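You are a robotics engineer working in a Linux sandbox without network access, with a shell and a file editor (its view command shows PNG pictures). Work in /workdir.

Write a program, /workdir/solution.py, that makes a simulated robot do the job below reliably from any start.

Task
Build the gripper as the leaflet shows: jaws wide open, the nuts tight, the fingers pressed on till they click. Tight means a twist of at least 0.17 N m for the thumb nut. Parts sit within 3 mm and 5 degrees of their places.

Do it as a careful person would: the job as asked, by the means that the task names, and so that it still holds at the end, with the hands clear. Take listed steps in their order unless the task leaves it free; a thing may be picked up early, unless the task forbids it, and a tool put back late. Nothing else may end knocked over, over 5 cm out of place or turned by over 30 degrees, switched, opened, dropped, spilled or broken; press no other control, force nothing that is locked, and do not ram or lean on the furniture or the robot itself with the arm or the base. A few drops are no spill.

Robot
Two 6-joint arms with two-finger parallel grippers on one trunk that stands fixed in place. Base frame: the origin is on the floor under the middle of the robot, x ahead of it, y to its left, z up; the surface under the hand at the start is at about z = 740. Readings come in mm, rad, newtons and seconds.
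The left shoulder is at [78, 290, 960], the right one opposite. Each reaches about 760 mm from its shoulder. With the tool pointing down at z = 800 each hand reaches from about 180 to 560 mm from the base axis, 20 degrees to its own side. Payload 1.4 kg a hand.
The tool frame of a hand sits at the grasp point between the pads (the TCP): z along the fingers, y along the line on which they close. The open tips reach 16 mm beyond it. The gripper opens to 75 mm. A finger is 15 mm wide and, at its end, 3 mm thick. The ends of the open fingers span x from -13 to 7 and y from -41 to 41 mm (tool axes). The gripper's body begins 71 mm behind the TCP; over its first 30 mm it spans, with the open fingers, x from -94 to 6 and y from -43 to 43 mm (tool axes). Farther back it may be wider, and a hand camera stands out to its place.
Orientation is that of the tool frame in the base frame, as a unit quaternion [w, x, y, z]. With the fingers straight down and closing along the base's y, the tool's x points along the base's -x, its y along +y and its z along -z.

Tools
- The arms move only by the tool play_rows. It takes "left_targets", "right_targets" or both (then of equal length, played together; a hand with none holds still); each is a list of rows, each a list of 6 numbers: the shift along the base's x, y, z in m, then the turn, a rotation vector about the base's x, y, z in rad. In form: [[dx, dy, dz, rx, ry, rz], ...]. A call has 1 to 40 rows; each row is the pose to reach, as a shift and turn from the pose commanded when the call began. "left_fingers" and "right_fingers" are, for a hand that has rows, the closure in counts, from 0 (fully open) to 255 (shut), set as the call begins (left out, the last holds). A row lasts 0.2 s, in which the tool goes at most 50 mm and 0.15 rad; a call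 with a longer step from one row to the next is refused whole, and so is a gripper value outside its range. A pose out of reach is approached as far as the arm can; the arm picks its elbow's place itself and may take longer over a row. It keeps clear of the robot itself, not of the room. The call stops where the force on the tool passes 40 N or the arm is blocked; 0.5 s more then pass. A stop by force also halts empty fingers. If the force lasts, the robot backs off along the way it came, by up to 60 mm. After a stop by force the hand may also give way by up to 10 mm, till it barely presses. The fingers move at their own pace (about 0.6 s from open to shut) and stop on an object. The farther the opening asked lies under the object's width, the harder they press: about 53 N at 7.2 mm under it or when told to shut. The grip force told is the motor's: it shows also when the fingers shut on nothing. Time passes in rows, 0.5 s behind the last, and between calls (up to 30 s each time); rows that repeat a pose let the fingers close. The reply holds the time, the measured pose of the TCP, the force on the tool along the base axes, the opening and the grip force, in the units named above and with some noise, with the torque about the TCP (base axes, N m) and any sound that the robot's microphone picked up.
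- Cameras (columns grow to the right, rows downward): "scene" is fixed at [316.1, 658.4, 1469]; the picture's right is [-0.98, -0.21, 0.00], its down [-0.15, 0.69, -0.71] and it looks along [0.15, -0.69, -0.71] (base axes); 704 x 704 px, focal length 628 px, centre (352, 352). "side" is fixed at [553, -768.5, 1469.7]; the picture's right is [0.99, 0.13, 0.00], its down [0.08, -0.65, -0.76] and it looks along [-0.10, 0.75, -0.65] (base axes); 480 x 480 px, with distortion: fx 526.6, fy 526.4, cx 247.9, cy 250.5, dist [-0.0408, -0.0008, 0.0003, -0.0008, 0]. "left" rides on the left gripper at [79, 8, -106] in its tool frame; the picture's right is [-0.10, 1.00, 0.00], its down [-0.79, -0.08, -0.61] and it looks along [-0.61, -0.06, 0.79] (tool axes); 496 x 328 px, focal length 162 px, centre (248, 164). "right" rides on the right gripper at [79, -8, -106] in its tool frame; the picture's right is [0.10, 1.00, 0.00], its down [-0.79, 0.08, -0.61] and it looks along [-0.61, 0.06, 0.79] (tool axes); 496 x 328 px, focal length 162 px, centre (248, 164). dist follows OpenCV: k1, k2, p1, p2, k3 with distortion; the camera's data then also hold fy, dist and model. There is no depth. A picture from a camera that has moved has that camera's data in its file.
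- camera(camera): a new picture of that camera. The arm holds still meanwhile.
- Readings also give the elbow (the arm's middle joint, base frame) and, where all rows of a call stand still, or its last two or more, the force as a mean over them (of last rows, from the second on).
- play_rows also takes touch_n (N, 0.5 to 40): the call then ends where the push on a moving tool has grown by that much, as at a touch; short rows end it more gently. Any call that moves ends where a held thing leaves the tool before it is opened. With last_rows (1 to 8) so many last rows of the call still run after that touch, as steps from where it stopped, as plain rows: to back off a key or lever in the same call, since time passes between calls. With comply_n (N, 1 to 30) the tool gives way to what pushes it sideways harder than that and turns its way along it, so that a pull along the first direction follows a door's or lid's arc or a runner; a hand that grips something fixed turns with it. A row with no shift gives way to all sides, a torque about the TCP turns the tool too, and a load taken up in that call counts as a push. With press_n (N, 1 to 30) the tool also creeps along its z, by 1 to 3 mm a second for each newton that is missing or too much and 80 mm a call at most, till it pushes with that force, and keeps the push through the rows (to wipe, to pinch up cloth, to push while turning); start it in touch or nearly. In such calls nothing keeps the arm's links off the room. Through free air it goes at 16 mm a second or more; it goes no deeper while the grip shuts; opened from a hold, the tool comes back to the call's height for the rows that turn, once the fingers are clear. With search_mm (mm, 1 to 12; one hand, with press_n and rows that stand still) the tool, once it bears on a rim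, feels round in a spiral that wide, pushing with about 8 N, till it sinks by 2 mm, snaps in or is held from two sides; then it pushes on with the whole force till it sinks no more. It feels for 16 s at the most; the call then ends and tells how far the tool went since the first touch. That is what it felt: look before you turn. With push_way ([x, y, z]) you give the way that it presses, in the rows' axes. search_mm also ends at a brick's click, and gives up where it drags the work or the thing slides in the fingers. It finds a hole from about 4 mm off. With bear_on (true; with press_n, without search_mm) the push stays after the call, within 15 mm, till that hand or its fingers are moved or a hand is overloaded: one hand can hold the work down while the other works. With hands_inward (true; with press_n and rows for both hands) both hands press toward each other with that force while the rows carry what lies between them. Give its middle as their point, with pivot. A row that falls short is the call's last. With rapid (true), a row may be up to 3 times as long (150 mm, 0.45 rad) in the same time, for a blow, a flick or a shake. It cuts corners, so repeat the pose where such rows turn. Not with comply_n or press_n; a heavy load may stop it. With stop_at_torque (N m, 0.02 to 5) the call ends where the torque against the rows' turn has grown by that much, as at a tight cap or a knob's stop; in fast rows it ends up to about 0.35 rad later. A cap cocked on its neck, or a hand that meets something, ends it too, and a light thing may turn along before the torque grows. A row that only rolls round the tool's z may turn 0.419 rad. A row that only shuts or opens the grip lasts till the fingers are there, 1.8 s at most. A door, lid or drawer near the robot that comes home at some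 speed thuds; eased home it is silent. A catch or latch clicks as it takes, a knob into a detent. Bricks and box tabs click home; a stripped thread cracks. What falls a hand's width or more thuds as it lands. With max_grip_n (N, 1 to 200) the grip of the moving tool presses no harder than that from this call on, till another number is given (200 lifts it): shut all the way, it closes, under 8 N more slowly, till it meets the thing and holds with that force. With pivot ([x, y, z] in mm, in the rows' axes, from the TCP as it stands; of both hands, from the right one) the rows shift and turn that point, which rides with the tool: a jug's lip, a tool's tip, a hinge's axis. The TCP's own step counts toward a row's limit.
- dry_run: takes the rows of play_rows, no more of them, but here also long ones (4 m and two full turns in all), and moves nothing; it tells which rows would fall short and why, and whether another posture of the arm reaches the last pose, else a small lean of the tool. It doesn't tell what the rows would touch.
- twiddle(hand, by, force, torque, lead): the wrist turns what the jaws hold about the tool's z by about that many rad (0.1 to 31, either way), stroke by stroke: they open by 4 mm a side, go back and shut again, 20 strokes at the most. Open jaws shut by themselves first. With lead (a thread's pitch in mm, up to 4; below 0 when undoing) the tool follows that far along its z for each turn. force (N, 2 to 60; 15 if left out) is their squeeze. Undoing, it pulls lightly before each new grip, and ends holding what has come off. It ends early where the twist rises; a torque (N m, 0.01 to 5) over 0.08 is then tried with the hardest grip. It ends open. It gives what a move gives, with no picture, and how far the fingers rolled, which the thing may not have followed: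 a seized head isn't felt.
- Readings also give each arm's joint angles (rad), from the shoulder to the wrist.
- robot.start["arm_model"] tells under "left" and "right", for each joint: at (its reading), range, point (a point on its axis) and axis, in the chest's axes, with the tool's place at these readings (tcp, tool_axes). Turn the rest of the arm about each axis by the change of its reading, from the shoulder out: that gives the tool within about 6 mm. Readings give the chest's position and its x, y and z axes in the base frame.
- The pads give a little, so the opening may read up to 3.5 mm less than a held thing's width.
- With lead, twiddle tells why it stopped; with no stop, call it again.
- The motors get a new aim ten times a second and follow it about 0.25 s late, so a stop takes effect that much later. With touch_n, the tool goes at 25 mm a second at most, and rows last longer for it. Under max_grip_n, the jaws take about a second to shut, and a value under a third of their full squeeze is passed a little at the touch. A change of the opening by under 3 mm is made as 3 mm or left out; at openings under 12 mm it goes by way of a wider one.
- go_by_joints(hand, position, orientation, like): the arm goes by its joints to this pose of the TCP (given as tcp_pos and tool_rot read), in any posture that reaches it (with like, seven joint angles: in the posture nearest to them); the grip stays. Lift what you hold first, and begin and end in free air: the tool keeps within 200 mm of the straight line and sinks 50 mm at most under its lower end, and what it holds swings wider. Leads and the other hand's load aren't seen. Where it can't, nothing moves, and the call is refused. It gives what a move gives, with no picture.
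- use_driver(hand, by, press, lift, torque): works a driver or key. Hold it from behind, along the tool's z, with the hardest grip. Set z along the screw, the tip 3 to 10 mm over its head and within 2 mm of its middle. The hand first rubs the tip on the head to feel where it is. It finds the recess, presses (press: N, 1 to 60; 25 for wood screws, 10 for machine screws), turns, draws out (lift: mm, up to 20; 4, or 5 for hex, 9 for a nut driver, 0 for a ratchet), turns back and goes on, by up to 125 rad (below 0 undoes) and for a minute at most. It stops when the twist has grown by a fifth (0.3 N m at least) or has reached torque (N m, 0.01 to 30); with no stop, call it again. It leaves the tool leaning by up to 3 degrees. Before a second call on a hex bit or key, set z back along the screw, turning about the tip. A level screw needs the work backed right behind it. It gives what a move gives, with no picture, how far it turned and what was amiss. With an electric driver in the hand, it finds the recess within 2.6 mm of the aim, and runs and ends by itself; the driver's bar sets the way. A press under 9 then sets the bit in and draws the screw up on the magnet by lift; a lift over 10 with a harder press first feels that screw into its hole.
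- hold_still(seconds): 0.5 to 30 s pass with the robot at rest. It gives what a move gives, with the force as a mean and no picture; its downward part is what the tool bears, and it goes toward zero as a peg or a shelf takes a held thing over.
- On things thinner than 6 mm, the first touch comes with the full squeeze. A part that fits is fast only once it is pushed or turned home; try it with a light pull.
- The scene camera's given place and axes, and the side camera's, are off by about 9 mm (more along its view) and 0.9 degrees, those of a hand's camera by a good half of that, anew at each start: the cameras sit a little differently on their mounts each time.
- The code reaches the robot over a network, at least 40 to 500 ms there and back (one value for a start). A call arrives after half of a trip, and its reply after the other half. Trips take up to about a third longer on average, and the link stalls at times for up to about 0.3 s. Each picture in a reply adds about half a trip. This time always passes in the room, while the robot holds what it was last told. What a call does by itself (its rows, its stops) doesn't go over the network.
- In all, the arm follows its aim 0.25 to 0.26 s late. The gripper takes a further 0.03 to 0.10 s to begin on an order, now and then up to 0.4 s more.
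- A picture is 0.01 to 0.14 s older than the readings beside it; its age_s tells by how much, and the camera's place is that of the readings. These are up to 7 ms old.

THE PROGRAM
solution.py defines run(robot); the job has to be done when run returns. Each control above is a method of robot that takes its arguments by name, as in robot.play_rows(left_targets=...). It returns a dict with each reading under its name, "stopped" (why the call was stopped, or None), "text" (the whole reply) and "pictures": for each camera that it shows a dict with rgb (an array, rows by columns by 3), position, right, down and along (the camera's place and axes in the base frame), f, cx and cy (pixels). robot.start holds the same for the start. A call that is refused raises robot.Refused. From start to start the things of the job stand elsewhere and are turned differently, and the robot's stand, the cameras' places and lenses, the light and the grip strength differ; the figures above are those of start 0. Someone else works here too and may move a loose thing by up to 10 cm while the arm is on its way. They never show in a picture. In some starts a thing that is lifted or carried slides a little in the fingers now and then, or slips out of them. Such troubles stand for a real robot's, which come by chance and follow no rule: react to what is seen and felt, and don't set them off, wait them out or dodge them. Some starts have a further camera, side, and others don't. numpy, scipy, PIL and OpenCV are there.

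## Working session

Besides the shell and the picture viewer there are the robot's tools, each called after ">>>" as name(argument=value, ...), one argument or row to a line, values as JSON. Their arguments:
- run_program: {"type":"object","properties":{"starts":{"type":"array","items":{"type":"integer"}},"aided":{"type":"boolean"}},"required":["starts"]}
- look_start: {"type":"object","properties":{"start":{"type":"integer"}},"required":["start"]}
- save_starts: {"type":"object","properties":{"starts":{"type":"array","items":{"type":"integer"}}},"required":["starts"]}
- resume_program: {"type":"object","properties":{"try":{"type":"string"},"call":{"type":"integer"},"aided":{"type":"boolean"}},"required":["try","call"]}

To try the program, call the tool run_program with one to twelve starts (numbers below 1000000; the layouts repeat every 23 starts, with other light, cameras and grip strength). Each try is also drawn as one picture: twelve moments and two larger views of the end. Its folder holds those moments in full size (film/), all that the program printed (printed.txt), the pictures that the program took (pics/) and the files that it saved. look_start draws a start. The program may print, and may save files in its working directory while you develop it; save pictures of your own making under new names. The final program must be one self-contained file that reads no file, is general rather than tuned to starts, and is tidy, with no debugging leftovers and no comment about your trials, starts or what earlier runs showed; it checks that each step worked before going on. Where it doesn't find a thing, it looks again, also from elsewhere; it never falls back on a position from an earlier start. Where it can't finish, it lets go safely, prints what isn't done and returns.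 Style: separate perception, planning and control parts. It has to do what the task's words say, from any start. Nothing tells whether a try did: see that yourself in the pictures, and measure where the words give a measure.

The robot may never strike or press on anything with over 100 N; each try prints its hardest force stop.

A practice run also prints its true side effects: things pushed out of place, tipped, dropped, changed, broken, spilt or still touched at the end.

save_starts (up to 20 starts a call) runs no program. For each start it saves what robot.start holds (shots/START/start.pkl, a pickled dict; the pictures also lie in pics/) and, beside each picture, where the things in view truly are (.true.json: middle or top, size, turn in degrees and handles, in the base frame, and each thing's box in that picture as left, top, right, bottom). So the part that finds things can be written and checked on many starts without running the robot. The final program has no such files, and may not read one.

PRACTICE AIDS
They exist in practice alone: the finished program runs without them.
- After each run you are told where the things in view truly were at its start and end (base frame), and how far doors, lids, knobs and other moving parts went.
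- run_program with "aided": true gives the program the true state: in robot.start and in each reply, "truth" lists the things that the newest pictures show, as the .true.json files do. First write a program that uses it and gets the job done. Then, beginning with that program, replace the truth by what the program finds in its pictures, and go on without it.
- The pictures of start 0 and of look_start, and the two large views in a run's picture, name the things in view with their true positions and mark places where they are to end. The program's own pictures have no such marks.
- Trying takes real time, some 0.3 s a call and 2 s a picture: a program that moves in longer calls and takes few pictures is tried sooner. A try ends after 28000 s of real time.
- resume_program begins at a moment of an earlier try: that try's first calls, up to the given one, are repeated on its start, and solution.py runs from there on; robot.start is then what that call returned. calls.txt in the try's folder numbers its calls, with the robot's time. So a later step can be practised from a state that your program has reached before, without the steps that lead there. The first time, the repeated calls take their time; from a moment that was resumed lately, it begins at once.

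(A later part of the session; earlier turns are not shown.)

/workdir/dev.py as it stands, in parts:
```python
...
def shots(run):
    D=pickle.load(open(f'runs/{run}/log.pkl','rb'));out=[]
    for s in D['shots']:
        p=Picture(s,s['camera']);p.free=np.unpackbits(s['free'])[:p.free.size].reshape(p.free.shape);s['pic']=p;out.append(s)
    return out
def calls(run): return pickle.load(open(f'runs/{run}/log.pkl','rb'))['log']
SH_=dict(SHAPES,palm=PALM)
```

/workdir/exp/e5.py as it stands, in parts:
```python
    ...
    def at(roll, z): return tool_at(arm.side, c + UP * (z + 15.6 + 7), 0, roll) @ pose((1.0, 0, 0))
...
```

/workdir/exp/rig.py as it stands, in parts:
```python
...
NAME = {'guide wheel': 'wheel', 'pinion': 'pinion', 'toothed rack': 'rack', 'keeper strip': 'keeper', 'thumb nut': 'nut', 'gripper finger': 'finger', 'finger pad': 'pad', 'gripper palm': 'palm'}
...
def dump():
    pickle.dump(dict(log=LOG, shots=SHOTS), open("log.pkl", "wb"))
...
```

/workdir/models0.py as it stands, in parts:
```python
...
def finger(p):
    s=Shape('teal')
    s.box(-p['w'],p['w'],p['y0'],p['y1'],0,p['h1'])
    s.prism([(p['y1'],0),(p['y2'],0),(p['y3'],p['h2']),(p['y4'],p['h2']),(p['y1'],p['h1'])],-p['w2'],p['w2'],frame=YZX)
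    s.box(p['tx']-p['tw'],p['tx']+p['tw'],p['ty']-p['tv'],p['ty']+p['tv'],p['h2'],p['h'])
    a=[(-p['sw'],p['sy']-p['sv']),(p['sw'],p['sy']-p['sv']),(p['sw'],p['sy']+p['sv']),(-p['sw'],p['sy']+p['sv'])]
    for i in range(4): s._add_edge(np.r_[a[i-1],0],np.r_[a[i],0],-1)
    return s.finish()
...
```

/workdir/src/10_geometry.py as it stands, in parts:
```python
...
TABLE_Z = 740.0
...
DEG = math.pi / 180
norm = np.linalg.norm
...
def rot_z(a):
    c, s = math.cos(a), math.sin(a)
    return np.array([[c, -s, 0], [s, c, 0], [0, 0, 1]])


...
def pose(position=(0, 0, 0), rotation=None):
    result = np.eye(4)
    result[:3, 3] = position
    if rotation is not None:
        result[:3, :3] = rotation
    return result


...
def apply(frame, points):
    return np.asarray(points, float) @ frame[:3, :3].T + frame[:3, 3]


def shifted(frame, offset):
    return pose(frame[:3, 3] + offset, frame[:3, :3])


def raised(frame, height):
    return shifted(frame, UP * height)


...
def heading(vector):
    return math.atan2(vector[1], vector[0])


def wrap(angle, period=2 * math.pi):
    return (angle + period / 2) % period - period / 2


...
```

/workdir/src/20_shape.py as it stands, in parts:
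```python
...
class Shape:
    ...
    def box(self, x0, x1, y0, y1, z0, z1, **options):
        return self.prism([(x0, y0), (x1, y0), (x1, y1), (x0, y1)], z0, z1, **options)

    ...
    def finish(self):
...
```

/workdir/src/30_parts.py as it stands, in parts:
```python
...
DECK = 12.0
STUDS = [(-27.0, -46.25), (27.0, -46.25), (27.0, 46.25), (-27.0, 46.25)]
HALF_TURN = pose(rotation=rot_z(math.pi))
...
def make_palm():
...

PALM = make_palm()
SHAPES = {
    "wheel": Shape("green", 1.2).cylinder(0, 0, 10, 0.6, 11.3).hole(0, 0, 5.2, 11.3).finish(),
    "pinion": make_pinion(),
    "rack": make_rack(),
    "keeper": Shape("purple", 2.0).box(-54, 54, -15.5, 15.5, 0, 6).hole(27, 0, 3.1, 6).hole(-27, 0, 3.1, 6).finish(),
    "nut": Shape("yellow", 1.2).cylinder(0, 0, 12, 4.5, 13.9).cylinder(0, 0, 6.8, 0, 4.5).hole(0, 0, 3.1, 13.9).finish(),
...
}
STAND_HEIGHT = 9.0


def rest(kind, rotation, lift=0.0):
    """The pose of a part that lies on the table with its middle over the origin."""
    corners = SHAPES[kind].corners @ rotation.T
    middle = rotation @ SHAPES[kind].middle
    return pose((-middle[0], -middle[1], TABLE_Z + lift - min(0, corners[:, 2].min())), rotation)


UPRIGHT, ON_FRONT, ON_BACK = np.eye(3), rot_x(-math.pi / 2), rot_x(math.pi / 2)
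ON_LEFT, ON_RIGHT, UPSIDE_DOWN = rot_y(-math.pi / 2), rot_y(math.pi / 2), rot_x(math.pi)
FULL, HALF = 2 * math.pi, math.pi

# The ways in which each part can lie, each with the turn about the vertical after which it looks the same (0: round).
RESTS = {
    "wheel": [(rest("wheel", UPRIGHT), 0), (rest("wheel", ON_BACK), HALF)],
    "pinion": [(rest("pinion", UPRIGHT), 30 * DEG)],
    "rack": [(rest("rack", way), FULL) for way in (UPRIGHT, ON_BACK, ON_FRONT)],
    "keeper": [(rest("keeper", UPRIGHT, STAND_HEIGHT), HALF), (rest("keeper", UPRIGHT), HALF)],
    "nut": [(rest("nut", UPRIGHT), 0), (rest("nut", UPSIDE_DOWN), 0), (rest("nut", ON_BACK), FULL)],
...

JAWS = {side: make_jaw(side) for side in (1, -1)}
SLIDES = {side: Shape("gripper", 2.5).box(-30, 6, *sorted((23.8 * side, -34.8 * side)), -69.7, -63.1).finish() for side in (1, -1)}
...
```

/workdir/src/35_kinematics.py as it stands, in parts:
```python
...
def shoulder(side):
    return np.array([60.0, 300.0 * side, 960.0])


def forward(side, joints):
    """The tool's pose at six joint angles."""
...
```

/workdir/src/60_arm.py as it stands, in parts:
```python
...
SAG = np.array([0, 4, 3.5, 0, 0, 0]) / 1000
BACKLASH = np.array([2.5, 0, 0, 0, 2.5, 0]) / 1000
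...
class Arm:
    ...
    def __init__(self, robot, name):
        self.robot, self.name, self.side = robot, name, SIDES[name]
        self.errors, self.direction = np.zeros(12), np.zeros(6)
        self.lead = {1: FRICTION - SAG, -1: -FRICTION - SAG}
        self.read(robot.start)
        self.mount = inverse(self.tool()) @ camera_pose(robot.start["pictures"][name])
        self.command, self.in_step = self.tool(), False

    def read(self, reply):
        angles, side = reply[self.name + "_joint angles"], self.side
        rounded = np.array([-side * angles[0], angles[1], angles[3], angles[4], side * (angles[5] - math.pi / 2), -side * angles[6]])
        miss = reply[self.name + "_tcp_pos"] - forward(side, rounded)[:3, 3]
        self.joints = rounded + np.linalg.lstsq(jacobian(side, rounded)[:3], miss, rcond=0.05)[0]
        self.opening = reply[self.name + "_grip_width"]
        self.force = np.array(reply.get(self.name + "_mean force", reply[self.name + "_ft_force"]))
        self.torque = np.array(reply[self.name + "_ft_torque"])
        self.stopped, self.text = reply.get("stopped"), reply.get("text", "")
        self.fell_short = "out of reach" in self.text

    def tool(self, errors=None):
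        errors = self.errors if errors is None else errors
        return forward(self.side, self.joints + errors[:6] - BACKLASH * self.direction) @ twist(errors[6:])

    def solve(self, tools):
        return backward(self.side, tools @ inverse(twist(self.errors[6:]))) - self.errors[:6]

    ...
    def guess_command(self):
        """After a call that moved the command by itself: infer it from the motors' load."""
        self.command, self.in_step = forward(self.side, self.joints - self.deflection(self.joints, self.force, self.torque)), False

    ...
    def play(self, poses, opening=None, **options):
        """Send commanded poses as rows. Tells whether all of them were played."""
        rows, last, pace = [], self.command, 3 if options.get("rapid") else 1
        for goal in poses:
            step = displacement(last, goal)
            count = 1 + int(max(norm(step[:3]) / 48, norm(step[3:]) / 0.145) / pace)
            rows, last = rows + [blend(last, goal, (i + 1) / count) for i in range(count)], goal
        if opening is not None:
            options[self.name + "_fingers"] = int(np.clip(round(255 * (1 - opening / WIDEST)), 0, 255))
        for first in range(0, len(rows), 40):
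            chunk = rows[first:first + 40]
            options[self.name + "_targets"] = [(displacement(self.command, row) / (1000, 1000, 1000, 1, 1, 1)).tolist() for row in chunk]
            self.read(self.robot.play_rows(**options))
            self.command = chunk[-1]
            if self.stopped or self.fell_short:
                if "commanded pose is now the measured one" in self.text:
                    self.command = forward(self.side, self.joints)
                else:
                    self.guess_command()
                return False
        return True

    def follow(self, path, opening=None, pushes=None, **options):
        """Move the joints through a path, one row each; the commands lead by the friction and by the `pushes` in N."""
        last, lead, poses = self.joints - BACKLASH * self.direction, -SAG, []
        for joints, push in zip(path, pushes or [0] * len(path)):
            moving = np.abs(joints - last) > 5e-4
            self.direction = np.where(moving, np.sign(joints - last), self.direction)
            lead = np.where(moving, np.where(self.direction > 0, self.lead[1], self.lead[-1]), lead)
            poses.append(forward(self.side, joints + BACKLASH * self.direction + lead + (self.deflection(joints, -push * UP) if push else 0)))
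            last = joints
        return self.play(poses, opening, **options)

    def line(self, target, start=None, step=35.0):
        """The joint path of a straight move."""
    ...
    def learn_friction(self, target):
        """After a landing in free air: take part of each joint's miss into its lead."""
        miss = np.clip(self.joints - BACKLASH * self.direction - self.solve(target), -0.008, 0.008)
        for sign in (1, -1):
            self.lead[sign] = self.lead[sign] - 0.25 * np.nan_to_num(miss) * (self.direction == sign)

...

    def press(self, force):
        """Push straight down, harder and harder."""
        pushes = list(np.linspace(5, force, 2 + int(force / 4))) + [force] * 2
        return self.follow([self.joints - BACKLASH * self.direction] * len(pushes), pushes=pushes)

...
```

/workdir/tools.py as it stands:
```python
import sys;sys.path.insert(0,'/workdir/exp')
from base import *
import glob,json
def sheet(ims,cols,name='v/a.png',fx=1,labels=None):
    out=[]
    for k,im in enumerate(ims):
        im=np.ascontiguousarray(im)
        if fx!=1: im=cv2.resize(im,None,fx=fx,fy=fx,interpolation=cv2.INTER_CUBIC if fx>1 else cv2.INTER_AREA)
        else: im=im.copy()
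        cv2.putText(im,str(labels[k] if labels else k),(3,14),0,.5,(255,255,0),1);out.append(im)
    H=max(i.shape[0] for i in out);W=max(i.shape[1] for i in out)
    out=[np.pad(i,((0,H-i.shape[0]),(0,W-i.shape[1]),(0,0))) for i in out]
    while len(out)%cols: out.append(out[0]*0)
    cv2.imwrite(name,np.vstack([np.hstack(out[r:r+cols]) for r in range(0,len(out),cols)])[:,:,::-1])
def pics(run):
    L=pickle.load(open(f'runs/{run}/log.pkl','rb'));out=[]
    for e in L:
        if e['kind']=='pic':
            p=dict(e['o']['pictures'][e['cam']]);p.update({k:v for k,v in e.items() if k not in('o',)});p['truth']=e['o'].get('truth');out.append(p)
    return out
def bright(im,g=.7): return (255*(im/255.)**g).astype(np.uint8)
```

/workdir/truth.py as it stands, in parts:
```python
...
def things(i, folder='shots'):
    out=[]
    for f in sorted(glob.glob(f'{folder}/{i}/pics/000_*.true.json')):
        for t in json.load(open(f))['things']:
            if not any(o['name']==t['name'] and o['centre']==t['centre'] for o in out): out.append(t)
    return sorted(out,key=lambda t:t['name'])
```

```bash
cd /workdir
cat t23.py | cut -c1-220; cat truth.py | cut -c1-220; cat t15.py | cut -c1-220; ls *.pkl v/*.pkl 2>/dev/null
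```

```text
from dev import *
import time,fake
from truth import things
exec(open('exp/rig.py').read());exec(open('exp/e5.py').read())
for i in map(int,sys.argv[1:]):
    r=fake.Fake(i);H=Handler(r);W=H.world
    for t in things(i):
        k=NAME.get(t['name']);at=pose((*t['centre'][:2],0),rot_z(t['yaw']*DEG))
        if k=='palm': W.calibration.move_palm(raised(at,TABLE_Z))
        elif k and k!='finger': W.loose.append(Part(k,at@RESTS[k][0][0]))
    f,F=pickle.load(open(f'v/det{i}.pkl','rb'));shift=(W.palm-f.pose)[:3,3]*(1,1,0)
    for k,rr,fit in F:
        p=Part(k,shifted(fit.pose,shift),rr)
        if k in('finger','nut','pinion') and all(norm((p.middle()-q.middle())[:2])>20 for q in W.loose): W.loose.append(p)
    out=[];t0=time.time()
    for kind in('wheel','pinion','rack','keeper','nut','finger','pad'):
        while slots(W,kind):
            goals=[W.palm@s@S for s in slots(W,kind) for S in SYMMETRIES[kind]]
            for part in sorted((p for p in W.loose if p.kind==kind),key=lambda p:min(norm(p.middle()-shoulder(s)) for s in(1,-1))-1000*getattr(p,'relayed',0)):
                T=H.terrain(part)
                move=best_move(H.arms,T,kind,[part.pose@S for S in SYMMETRIES[kind]],goals,STEEP[kind]*DEG);direct=np.isfinite(move.cost)
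                if not direct: move=plan_relay(H.arms,T,part,goals,STEEP[kind]*DEG)
                if np.isfinite(move.cost): break
            else: out.append('NO '+kind);break
            tilt=lambda f:round(math.degrees(math.acos(-(f@move.grip.tool)[2,2]*.99999)))
            out.append(f"{kind[:3]}{'' if direct else '>'}{move.arm.name[0].upper()}{tilt(move.start)}/{tilt(move.goal)}({move.cost:.0f})")
            if direct: W.loose.remove(part);part.pose=inverse(W.palm)@move.goal;W.fitted.append(part)
            else: part.pose=move.goal;part.relayed=1
    print(i,' '.join(out),'%.0fs'%(time.time()-t0))
import json, glob, numpy as np
def things(i, folder='shots'):
    out=[]
    for f in sorted(glob.glob(f'{folder}/{i}/pics/000_*.true.json')):
        for t in json.load(open(f))['things']:
            if not any(o['name']==t['name'] and o['centre']==t['centre'] for o in out): out.append(t)
    return sorted(out,key=lambda t:t['name'])
from dev import *
import time
from truth import things
NAME={'guide wheel':'wheel','pinion':'pinion','toothed rack':'rack','keeper strip':'keeper','thumb nut':'nut','gripper finger':'finger','finger pad':'pad'}
out={}
for i in map(int,sys.argv[1:]):
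    s=pickle.load(open(f'shots/{i}/start.pkl','rb'));p=s['pictures']['scene'];pic=Picture(p,given(p));t0=time.time()
    f=find_palm(pic,[(PALM,np.eye(4))]);t1=time.time();tr=things(i)
    tp=[t for t in tr if t['name']=='gripper palm'][0];e=f.pose[:2,3]-tp['centre'][:2]
    F=find_parts(pic,[(PALM,f.pose)] if f.good() else [],COUNTS)
    msg=[];C=[apply(x.pose,SHAPES[k].middle) for k,_,x in F];used=set()
    for t in tr:
        if t['name'] in NAME:
            m=[j for j,(k,_,x) in enumerate(F) if k==NAME[t['name']] and norm(C[j][:2]-t['centre'][:2])<30]
            if not m: msg.append('miss '+NAME[t['name']]+str(pic.project(np.array(t['centre'])).astype(int)))
            used|=set(m)
    for j,(k,r,x) in enumerate(F):
        if j not in used and k!='nut': msg.append(f'extra {k}{pic.project(C[j]).astype(int)}')
        if r>(k=='finger'): msg.append(f'rest {k}{r}')
    print(i,'palm %.2f'%f.agreement,e.round(),'nuts',sum(k=='nut' for k,_,_ in F),'min ag %.2f'%min(x.agreement for _,_,x in F),msg,'t %.1f %.1f'%(t1-t0,time.time()-t1))
    pickle.dump((f,F),open(f'v/det{i}.pkl','wb'))
v/cal.pkl
v/det0.pkl
v/det1.pkl
v/det10.pkl
v/det11.pkl
v/det12.pkl
v/det13.pkl
v/det14.pkl
v/det15.pkl
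v/det16.pkl
v/det17.pkl
v/det18.pkl
v/det19.pkl
v/det2.pkl
v/det20.pkl
v/det21.pkl
v/det22.pkl
v/det23.pkl
v/det24.pkl
v/det25.pkl
v/det26.pkl
v/det27.pkl
v/det28.pkl
v/det29.pkl
v/det3.pkl
v/det30.pkl
v/det31.pkl
v/det32.pkl
v/det33.pkl
v/det34.pkl
v/det35.pkl
v/det36.pkl
v/det37.pkl
v/det38.pkl
v/det39.pkl
v/det4.pkl
v/det5.pkl
v/det6.pkl
v/det7.pkl
v/det8.pkl
v/det9.pkl
v/finger pad.pkl
v/grip.pkl
v/gripper finger.pkl
v/guide wheel.pkl
v/keeper strip.pkl
v/palm.pkl
v/palm2.pkl
v/pinion.pkl
v/thumb nut.pkl
v/toothed rack.pkl
```

```bash
cd /workdir; cat > t32.py <<'E'
from dev import *
from truth import things
exec(open('exp/rig.py').read())
ims=[]
for i in range(23):
    im=np.full((330,520,3),235,np.uint8);P=lambda p:(np.array([260-p[...,1]/2.2,330-(p[...,0]-130)/2.2]).T*16).astype(np.int32)
    f,F=pickle.load(open(f'v/det{i}.pkl','rb'));B=[];far=[]
    for t in things(i):
        k=NAME.get(t['name']);at=pose((*t['centre'][:2],0),rot_z(t['yaw']*DEG))
        if k=='palm': B.append(('palm',raised(at,TABLE_Z)));shift=(raised(at,TABLE_Z)-f.pose)[:3,3]*(1,1,0)
        elif k and k!='finger': B.append((k,at@RESTS[k][0][0]))
    for k,r,fit in F:
        p=shifted(fit.pose,shift);m=apply(p,SHAPES[k].middle)
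        if k in('finger','nut','pinion') and all(norm((m-apply(q,SH_[kk].middle))[:2])>22 for kk,q in B): B.append((k,p))
    pickle.dump(B,open(f'v/lay{i}.pkl','wb'))
    col=dict(palm=(120,120,120),wheel=(0,160,0),pinion=(230,200,0),rack=(240,100,0),keeper=(140,40,170),nut=(170,130,0),finger=(0,160,170),pad=(0,0,0))
    for s in(1,-1):
        for r in(487,675): cv2.circle(im,tuple(map(int,P(shoulder(s)))),int(r/2.2*16),(170,170,230),1,cv2.LINE_AA,4)
    for k,p in B:
        for c,_ in SH_[k].solids: cv2.fillConvexPoly(im,cv2.convexHull(P(apply(p,c))),col[k],cv2.LINE_AA,4)
        m=apply(p,SH_[k].middle);d=min(norm((m-shoulder(s))[:2]) for s in(1,-1))
        if d>615 or k=='keeper' and d>540:
            s=1 if m[1]>0 else -1;a=abs(wrap(heading(p[:,0])-heading(m-shoulder(s)),math.pi))/DEG
            far.append(f'{k[:3]}{d:.0f}'+(f'/{a:.0f}' if k in('keeper','rack') else ''))
    print(i,len(B),' '.join(far));ims.append(im[20:,40:480])
sheet(ims,4,fx=.85)
E
python3 t32.py
```

```text
0 18 pin672 nut632
1 18 kee587/76
2 17 pad629 kee566/68 kee624/70 nut639
3 17 whe621 pin679 fin676
4 18 kee590/72 nut661 fin622
5 18 whe680
6 18 pad671 pin623
7 18 
8 18 pad676 whe665 nut627 fin635
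9 18 pad630 pal628 kee541/79 nut724
10 18 rac626/2 fin628
11 18 kee558/58 nut656
12 18 kee549/69 kee607/71 nut745
13 18 whe716 kee549/90 pin638
14 17 kee551/82 kee613/83 rac669/67
15 18 pad645 kee544/66
16 21 whe637 kee592/64
17 18 kee554/73 nut654
18 18 whe616
19 18 pal617 nut677 rac653/16
20 17 whe657 nut640 nut635
21 18 kee543/84 pin677 nut625 fin652
22 18 fin616
```

View /workdir/v/a.png

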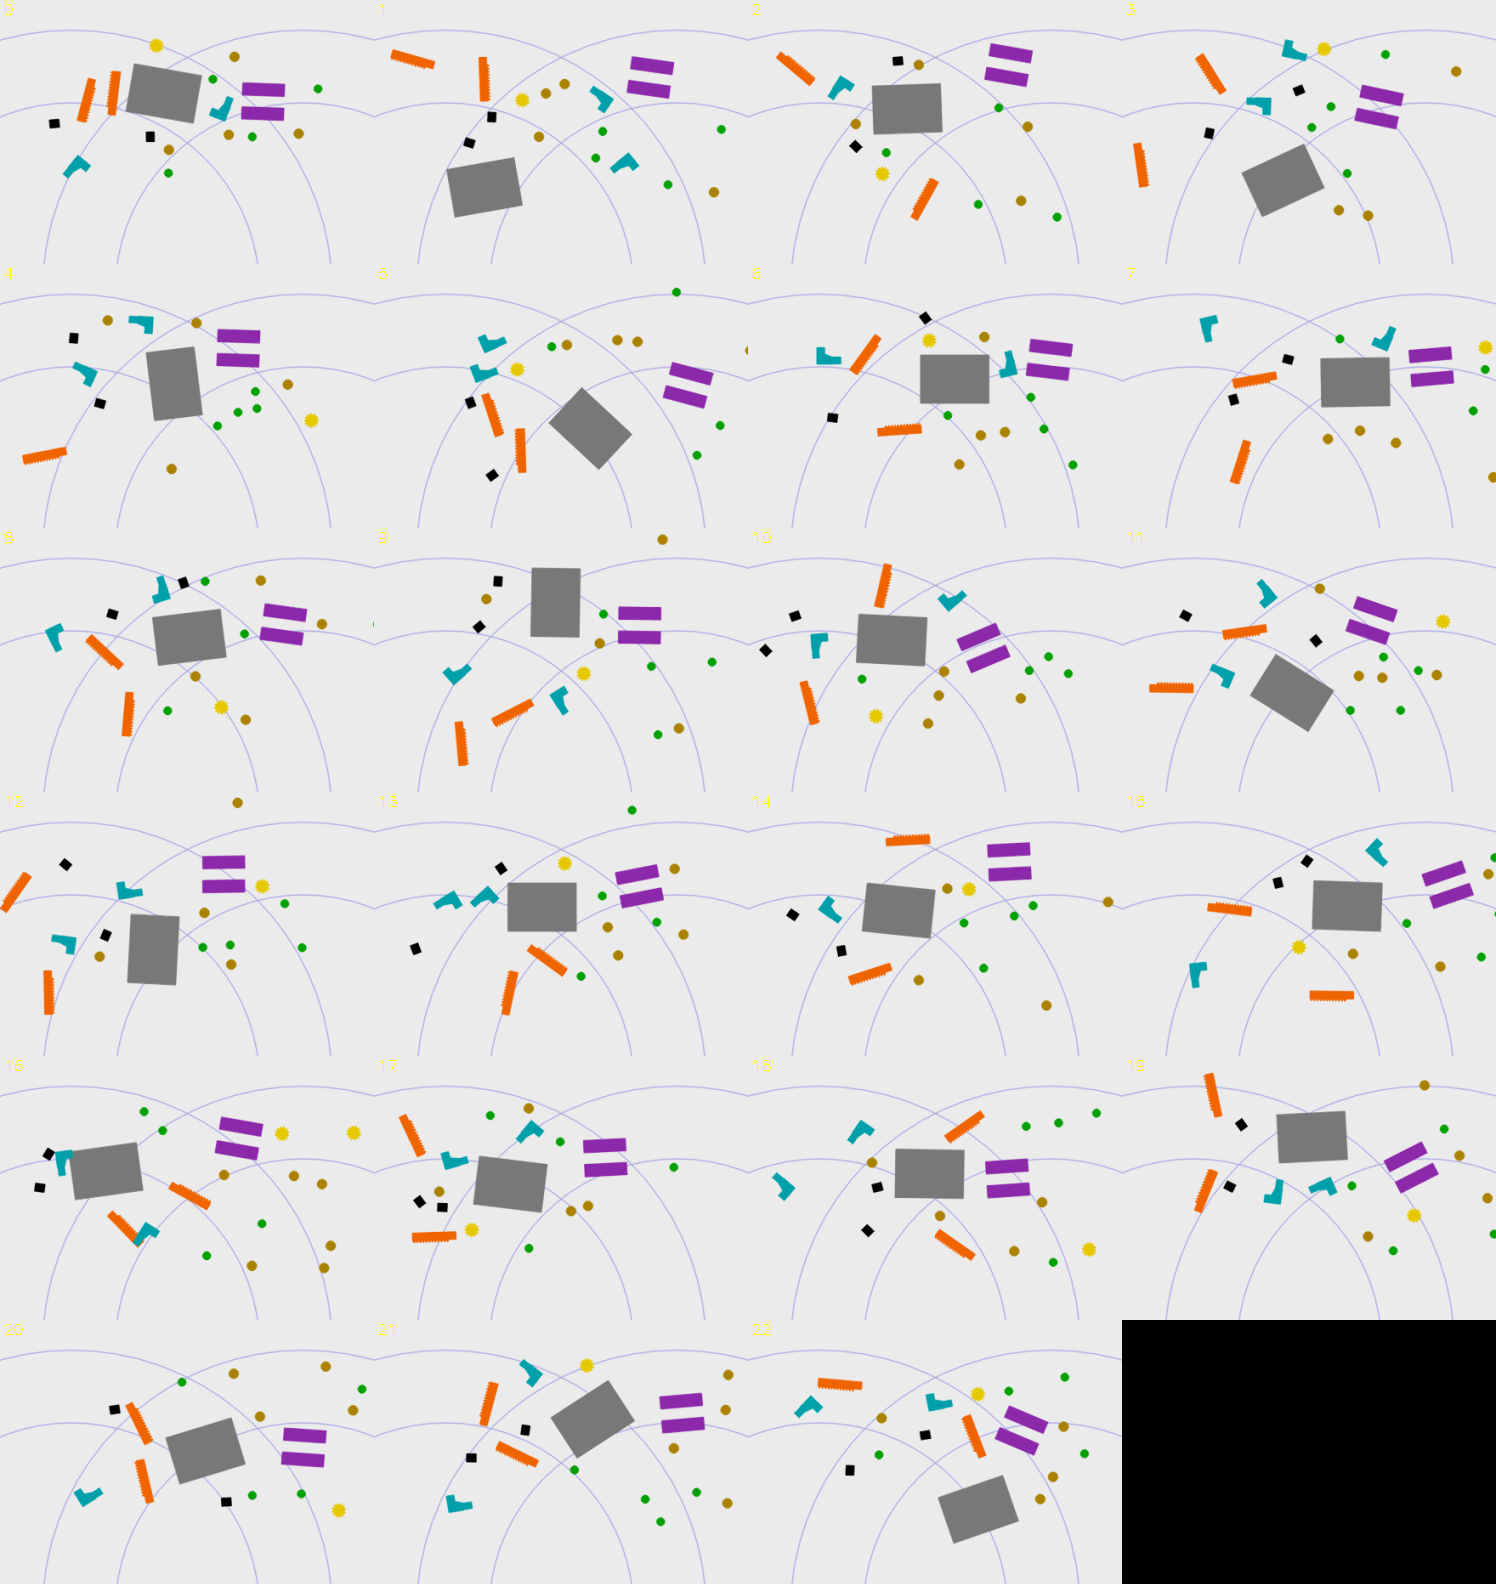

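```bash
cd /workdir; grep -h -o '"name": "strip rest"[^}]*}' -r shots runs/*/ --include=*.json 2>/dev/null | head -3; python3 - <<'E'
from dev import *
L=calls('017_start3')
seen=set()
for c in L:
    for t in c['o'].get('truth') or []:
        if t['name'] not in seen: seen.add(t['name']);print(str(t)[:200])
S=shots('013_start3')
ims=[]
for s in S:
    if s['tag']=='part' and s['bodies'][0][0]=='keeper': ims.append(bright(s['rgb'][:170,120:380]))
print(len(ims));sheet(ims,2,fx=2.5)
E
```

```text
{'name': 'gripper palm', 'centre': [346.0, 68.0, 760.0], 'size': [176.0, 124.0, 40.0], 'yaw': 115.0, 'tilt': 0, 'foot_top_z': [740.0, 780.0]}
{'name': 'pinion', 'centre': [346.0, 68.0, 758.0], 'size': [35.0, 35.0, 12.0], 'yaw': -153.0, 'tilt': 0, 'foot_top_z': [752.0, 764.0]}
{'name': 'toothed rack', 'centre': [320.0, 66.0, 769.0], 'size': [112.0, 24.0, 35.0], 'yaw': -65.0, 'tilt': 0, 'foot_top_z': [752.0, 787.0]}
{'name': 'finger pad', 'centre': [468.0, 259.0, 753.0], 'size': [20.0, 24.0, 27.0], 'yaw': 78.0, 'tilt': 0, 'foot_top_z': [740.0, 767.0]}
{'name': 'keeper strip', 'centre': [304.0, 49.0, 768.0], 'size': [108.0, 31.0, 6.0], 'yaw': -64.0, 'tilt': 0, 'foot_top_z': [765.0, 771.0]}
{'name': 'gripper finger', 'centre': [539.0, 130.0, 750.0], 'size': [20.0, 42.0, 61.0], 'yaw': 27.0, 'tilt': 90, 'foot_top_z': [740.0, 760.0]}
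{'name': 'thumb nut', 'centre': [628.0, -380.0, 747.0], 'size': [24.0, 24.0, 14.0], 'yaw': 79.0, 'tilt': 0, 'foot_top_z': [740.0, 754.0]}
{'name': 'strip rest', 'centre': [536.0, -181.0, 744.0], 'size': [84.0, 92.0, 9.0], 'yaw': -102.0, 'tilt': 0, 'foot_top_z': [740.0, 749.0]}
{'name': 'leaflet', 'centre': [829.0, 0.0, 873.0], 'size': [420.0, 193.0, 265.0], 'yaw': -90.0, 'tilt': 0, 'foot_top_z': [740.0, 1005.0]}
{'name': 'guide wheel', 'centre': [400.0, 63.0, 758.0], 'size': [20.0, 20.0, 12.0], 'yaw': -142.0, 'tilt': 0, 'foot_top_z': [752.0, 764.0]}
2
```

View /workdir/v/a.png

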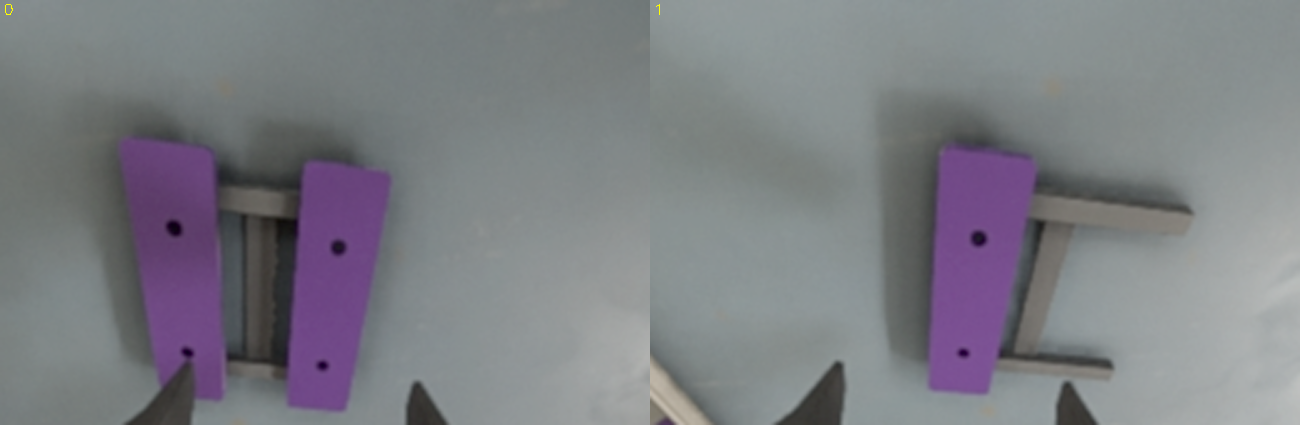

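```bash
cd /workdir; cp -r src src_v1; python3 - <<'E'
p='src/30_parts.py';s=open(p).read()
s=s.replace('''PALM = make_palm()
SHAPES = {
''','''PALM = make_palm()
STAND = Shape("steel", 3).box(-42, -34, -46, 46, 0, 9).box(34, 42, -46, 46, 0, 9).box(-34, 34, -5, 5, 0, 4).finish()
SHAPES = {
    "palm": PALM,
''')
s=s.replace("STAND_HEIGHT = 9.0\n","STAND_HEIGHT, STAND_OFFSET = 9.0, 30.5\n")
a=s.index("# The ways in which each part can lie");b=s.index("JAWS = {")
s=s[:a]+'''# The ways in which each part can lie, upright first, each with the turn about the vertical after which it looks the same (0: round).
RESTS = {
    "palm": [(rest("palm", UPRIGHT), HALF)],
    "wheel": [(rest("wheel", UPRIGHT), 0), (rest("wheel", ON_BACK), HALF)],
    "pinion": [(rest("pinion", UPRIGHT), 30 * DEG)],
    "rack": [(rest("rack", way), FULL) for way in (UPRIGHT, ON_BACK, ON_FRONT)],
    "keeper": [(rest("keeper", UPRIGHT), HALF), (rest("keeper", UPRIGHT, STAND_HEIGHT), HALF)],
    "nut": [(rest("nut", UPRIGHT), 0), (rest("nut", UPSIDE_DOWN), 0), (rest("nut", ON_BACK), FULL)],
    "finger": [(rest("finger", way), FULL) for way in (UPRIGHT, ON_LEFT, ON_RIGHT, ON_FRONT)],
    "pad": [(rest("pad", way), HALF) for way in (UPRIGHT, ON_LEFT, ON_BACK)],
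}
# The rests in which the kit is laid out, where that is not upright on the table.
USUAL_RESTS = {"keeper": (1,), "finger": (1, 2)}

# The leaflet's steps in their order, and the places of the parts: in the palm's frame, or in that of the part that bears them.
COUNTS = {"wheel": 4, "pinion": 1, "rack": 2, "keeper": 2, "nut": 4, "finger": 2, "pad": 2}
RACK_STOP = 9.8
RACK_PLACE = pose((RACK_STOP - 1.3, 24.5, DECK), HALF_TURN[:3, :3])
PLACES = {
    "wheel": [pose((x, y, DECK)) for x, y in STUDS],
    "pinion": [pose((0, 0, DECK), rot_z(2 * DEG))],
    "rack": [RACK_PLACE, HALF_TURN @ RACK_PLACE],
    "keeper": [pose((0, y, 24.7)) for _, y in STUDS[::2]],
    "nut": [pose((x, y, 30.7)) for x, y in STUDS],
}
BEARERS = {"finger": ("rack", pose((-46, 12.5, 20))), "pad": ("finger", pose((0, 12, 38.2)))}

'''+s[b:]
open(p,'w').write(s)

p='src/60_arm.py';s=open(p).read()
s=s.replace('''        self.command, self.in_step = self.tool(), False

''','''        self.command, self.in_step, self.partner = self.tool(), False, None

''',1)
s=s.replace('''        self.stopped, self.text = reply.get("stopped"), reply.get("text", "")
        self.fell_short = "out of reach" in self.text
''','''        self.stopped, self.heard = reply.get("stopped"), str(reply.get("heard", ""))
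        self.fell_short = "out of reach" in reply.get("text", "")
''')
a=s.index("            if self.stopped or self.fell_short:");b=s.index("    def follow(")
s=s[:a]+'''            if self.stopped:
                self.command = forward(self.side, self.joints)
                self.in_step = self.partner.in_step = False
                return False
            if self.fell_short:
                self.guess_command()
                return False
        return True

'''+s[b:]
a=s.index("    def press(self")
s=s[:a]+'''    def resting(self):
        return self.joints - BACKLASH * self.direction

    def push(self, force, joints=None, opening=None, **options):
        """Change the downward push to `force` in steps of 4 N, with the joints aimed at one place."""
        pushes = list(np.linspace(self.pushing, force, 2 + int(abs(force - self.pushing) / 4))[1:]) + [force] * 2
        return self.follow([self.resting() if joints is None else joints] * len(pushes), opening, pushes, **options)

    def set_jaws(self, opening, **options):
        """Open or shut with the arm relaxed, so that it can give way to what the jaws meet."""
        if self.pushing > 9:
            self.push(4)
        return self.follow([self.resting()] * 3, opening, **options)


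'''
s=s.replace("last, lead, poses = self.joints - BACKLASH * self.direction, -SAG, []","last, lead, poses = self.resting(), -SAG, []")
s=s.replace("np.clip(self.joints - BACKLASH * self.direction - self.solve(target)","np.clip(self.resting() - self.solve(target)")
s=s.replace('''            last = joints
        return self.play(poses, opening, **options)''','''            last = joints
        done = self.play(poses, opening, **options)
        self.pushing = pushes[-1] if pushes and done else 0
        return done''')
s=s.replace("self.errors, self.direction = np.zeros(12), np.zeros(6)","self.errors, self.direction, self.pushing = np.zeros(12), np.zeros(6), 0")
open(p,'w').write(s)
E
cat fake.py | cut -c1-200; grep -h -o 'stopped in row[^;]*;[^"]*' runs/*/printed.txt | sed 's/row [0-9]*//; s/[0-9]* N/N/' | cut -c1-200 | sort | uniq -c; grep -h 'STOP' runs/*/printed.txt | cut -c6-150 | sed 's/[0-9]\+//g' | sort | uniq -c
```

```text
"""A crude stand-in for the robot: ideal motion, pictures from the start; only to catch coding slips."""
import pickle,sys,numpy as np,importlib.util,os
sys.path.insert(0,'/workdir');sys.path.insert(0,'/workdir/exp')
import base
from truth import things
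class Fake:
    class Refused(Exception): pass
    def __init__(s,i):
        s.start=pickle.load(open(f'/workdir/shots/{i}/start.pkl','rb'));s.start['truth']=things(i,'/workdir/shots');s.o=dict(s.start);s.T={h:base.readT(s.o,h) for h in base.SH};s.t=0
    def rep(s):
        for h,T in s.T.items(): s.o[h+'_joint angles']=base.raw(h,base.ik(h,T));s.o[h+'_tcp_pos']=list(T[:3,3])
        s.o['time_s']=s.t;s.o['stopped']=None;return {k:v for k,v in s.o.items() if k!='pictures'}
    def go_by_joints(s,hand,position,orientation): s.T[hand]=base.pose(base.quat(orientation),position);return s.rep()
    def camera(s,camera): return dict(pictures=s.start['pictures'])
    def play_rows(s,**k):
        for h in s.T:
            if h+'_targets' in k:
                r=np.array(k[h+'_targets'][-1]);T=s.T[h];s.T[h]=base.pose(base.expm(r[3:])@T[:3,:3],T[:3,3]+1000*r[:3]);s.t+=.5+.2*len(k[h+'_targets'])
                if h+'_fingers' in k: s.o[h+'_grip_width']=max(20,75*(1-k[h+'_fingers']/255))
        return s.rep()
if __name__=='__main__':
    sp=importlib.util.spec_from_file_location('s','/workdir/solution.py');m=importlib.util.module_from_spec(sp);sp.loader.exec_module(m)
    os.makedirs('/tmp/f',exist_ok=True);os.chdir('/tmp/f');m.run(Fake(int(sys.argv[1])))
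      1 stopped in  (left hand)': 'the force on the tool passed its limit at N (the readings are from after the stop); the commanded pose is now the measured one'}
      2 stopped in  (left hand): the force on the tool passed its limit at N (the readings are from after the stop); the commanded pose is now the measured one
      1 stopped in  (right hand)': 'the arm was blocked; the commanded pose is now the measured one'}
      1 stopped in  (right hand)': 'the force on the tool passed its limit at N (the readings are from after the stop); the commanded pose is now the measured one'}
      1 stopped in  (right hand)': 'the held thing left the tool; the commanded pose is now the measured one'}
      1 stopped in  (right hand)': 'the torque grew by the amount asked; the commanded pose is now the measured one'}
      1 stopped in  (right hand): the arm was blocked; the commanded pose is now the measured one
      2 stopped in  (right hand): the force on the tool passed its limit at N (the readings are from after the stop); the commanded pose is now the measured one
      1 stopped in  (right hand): the held thing left the tool; the commanded pose is now the measured one
      2 stopped in  (right hand): the torque grew by the amount asked; the commanded pose is now the measured one
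      1 STOP play_rows stopped in row  (left hand): the force on the tool passed its limit at  N (the readings are from after the stop); the commanded
      1 STOP play_rows stopped in row  (right hand): the arm was blocked; the commanded pose is now the measured one
      2 STOP play_rows stopped in row  (right hand): the force on the tool passed its limit at  N (the readings are from after the stop); the commande
      1 STOP play_rows stopped in row  (right hand): the held thing left the tool; the commanded pose is now the measured one
      2 STOP play_rows stopped in row  (right hand): the torque grew by the amount asked; the commanded pose is now the measured one
      2 STOP twiddle the grip shut on nothing
      2 STOP twiddle the jaws are shut, and hold nothing
      1 stopped in row  (left hand): the force on the tool passed its limit at  N (the readings are from after the stop); the commanded pose is now t
```

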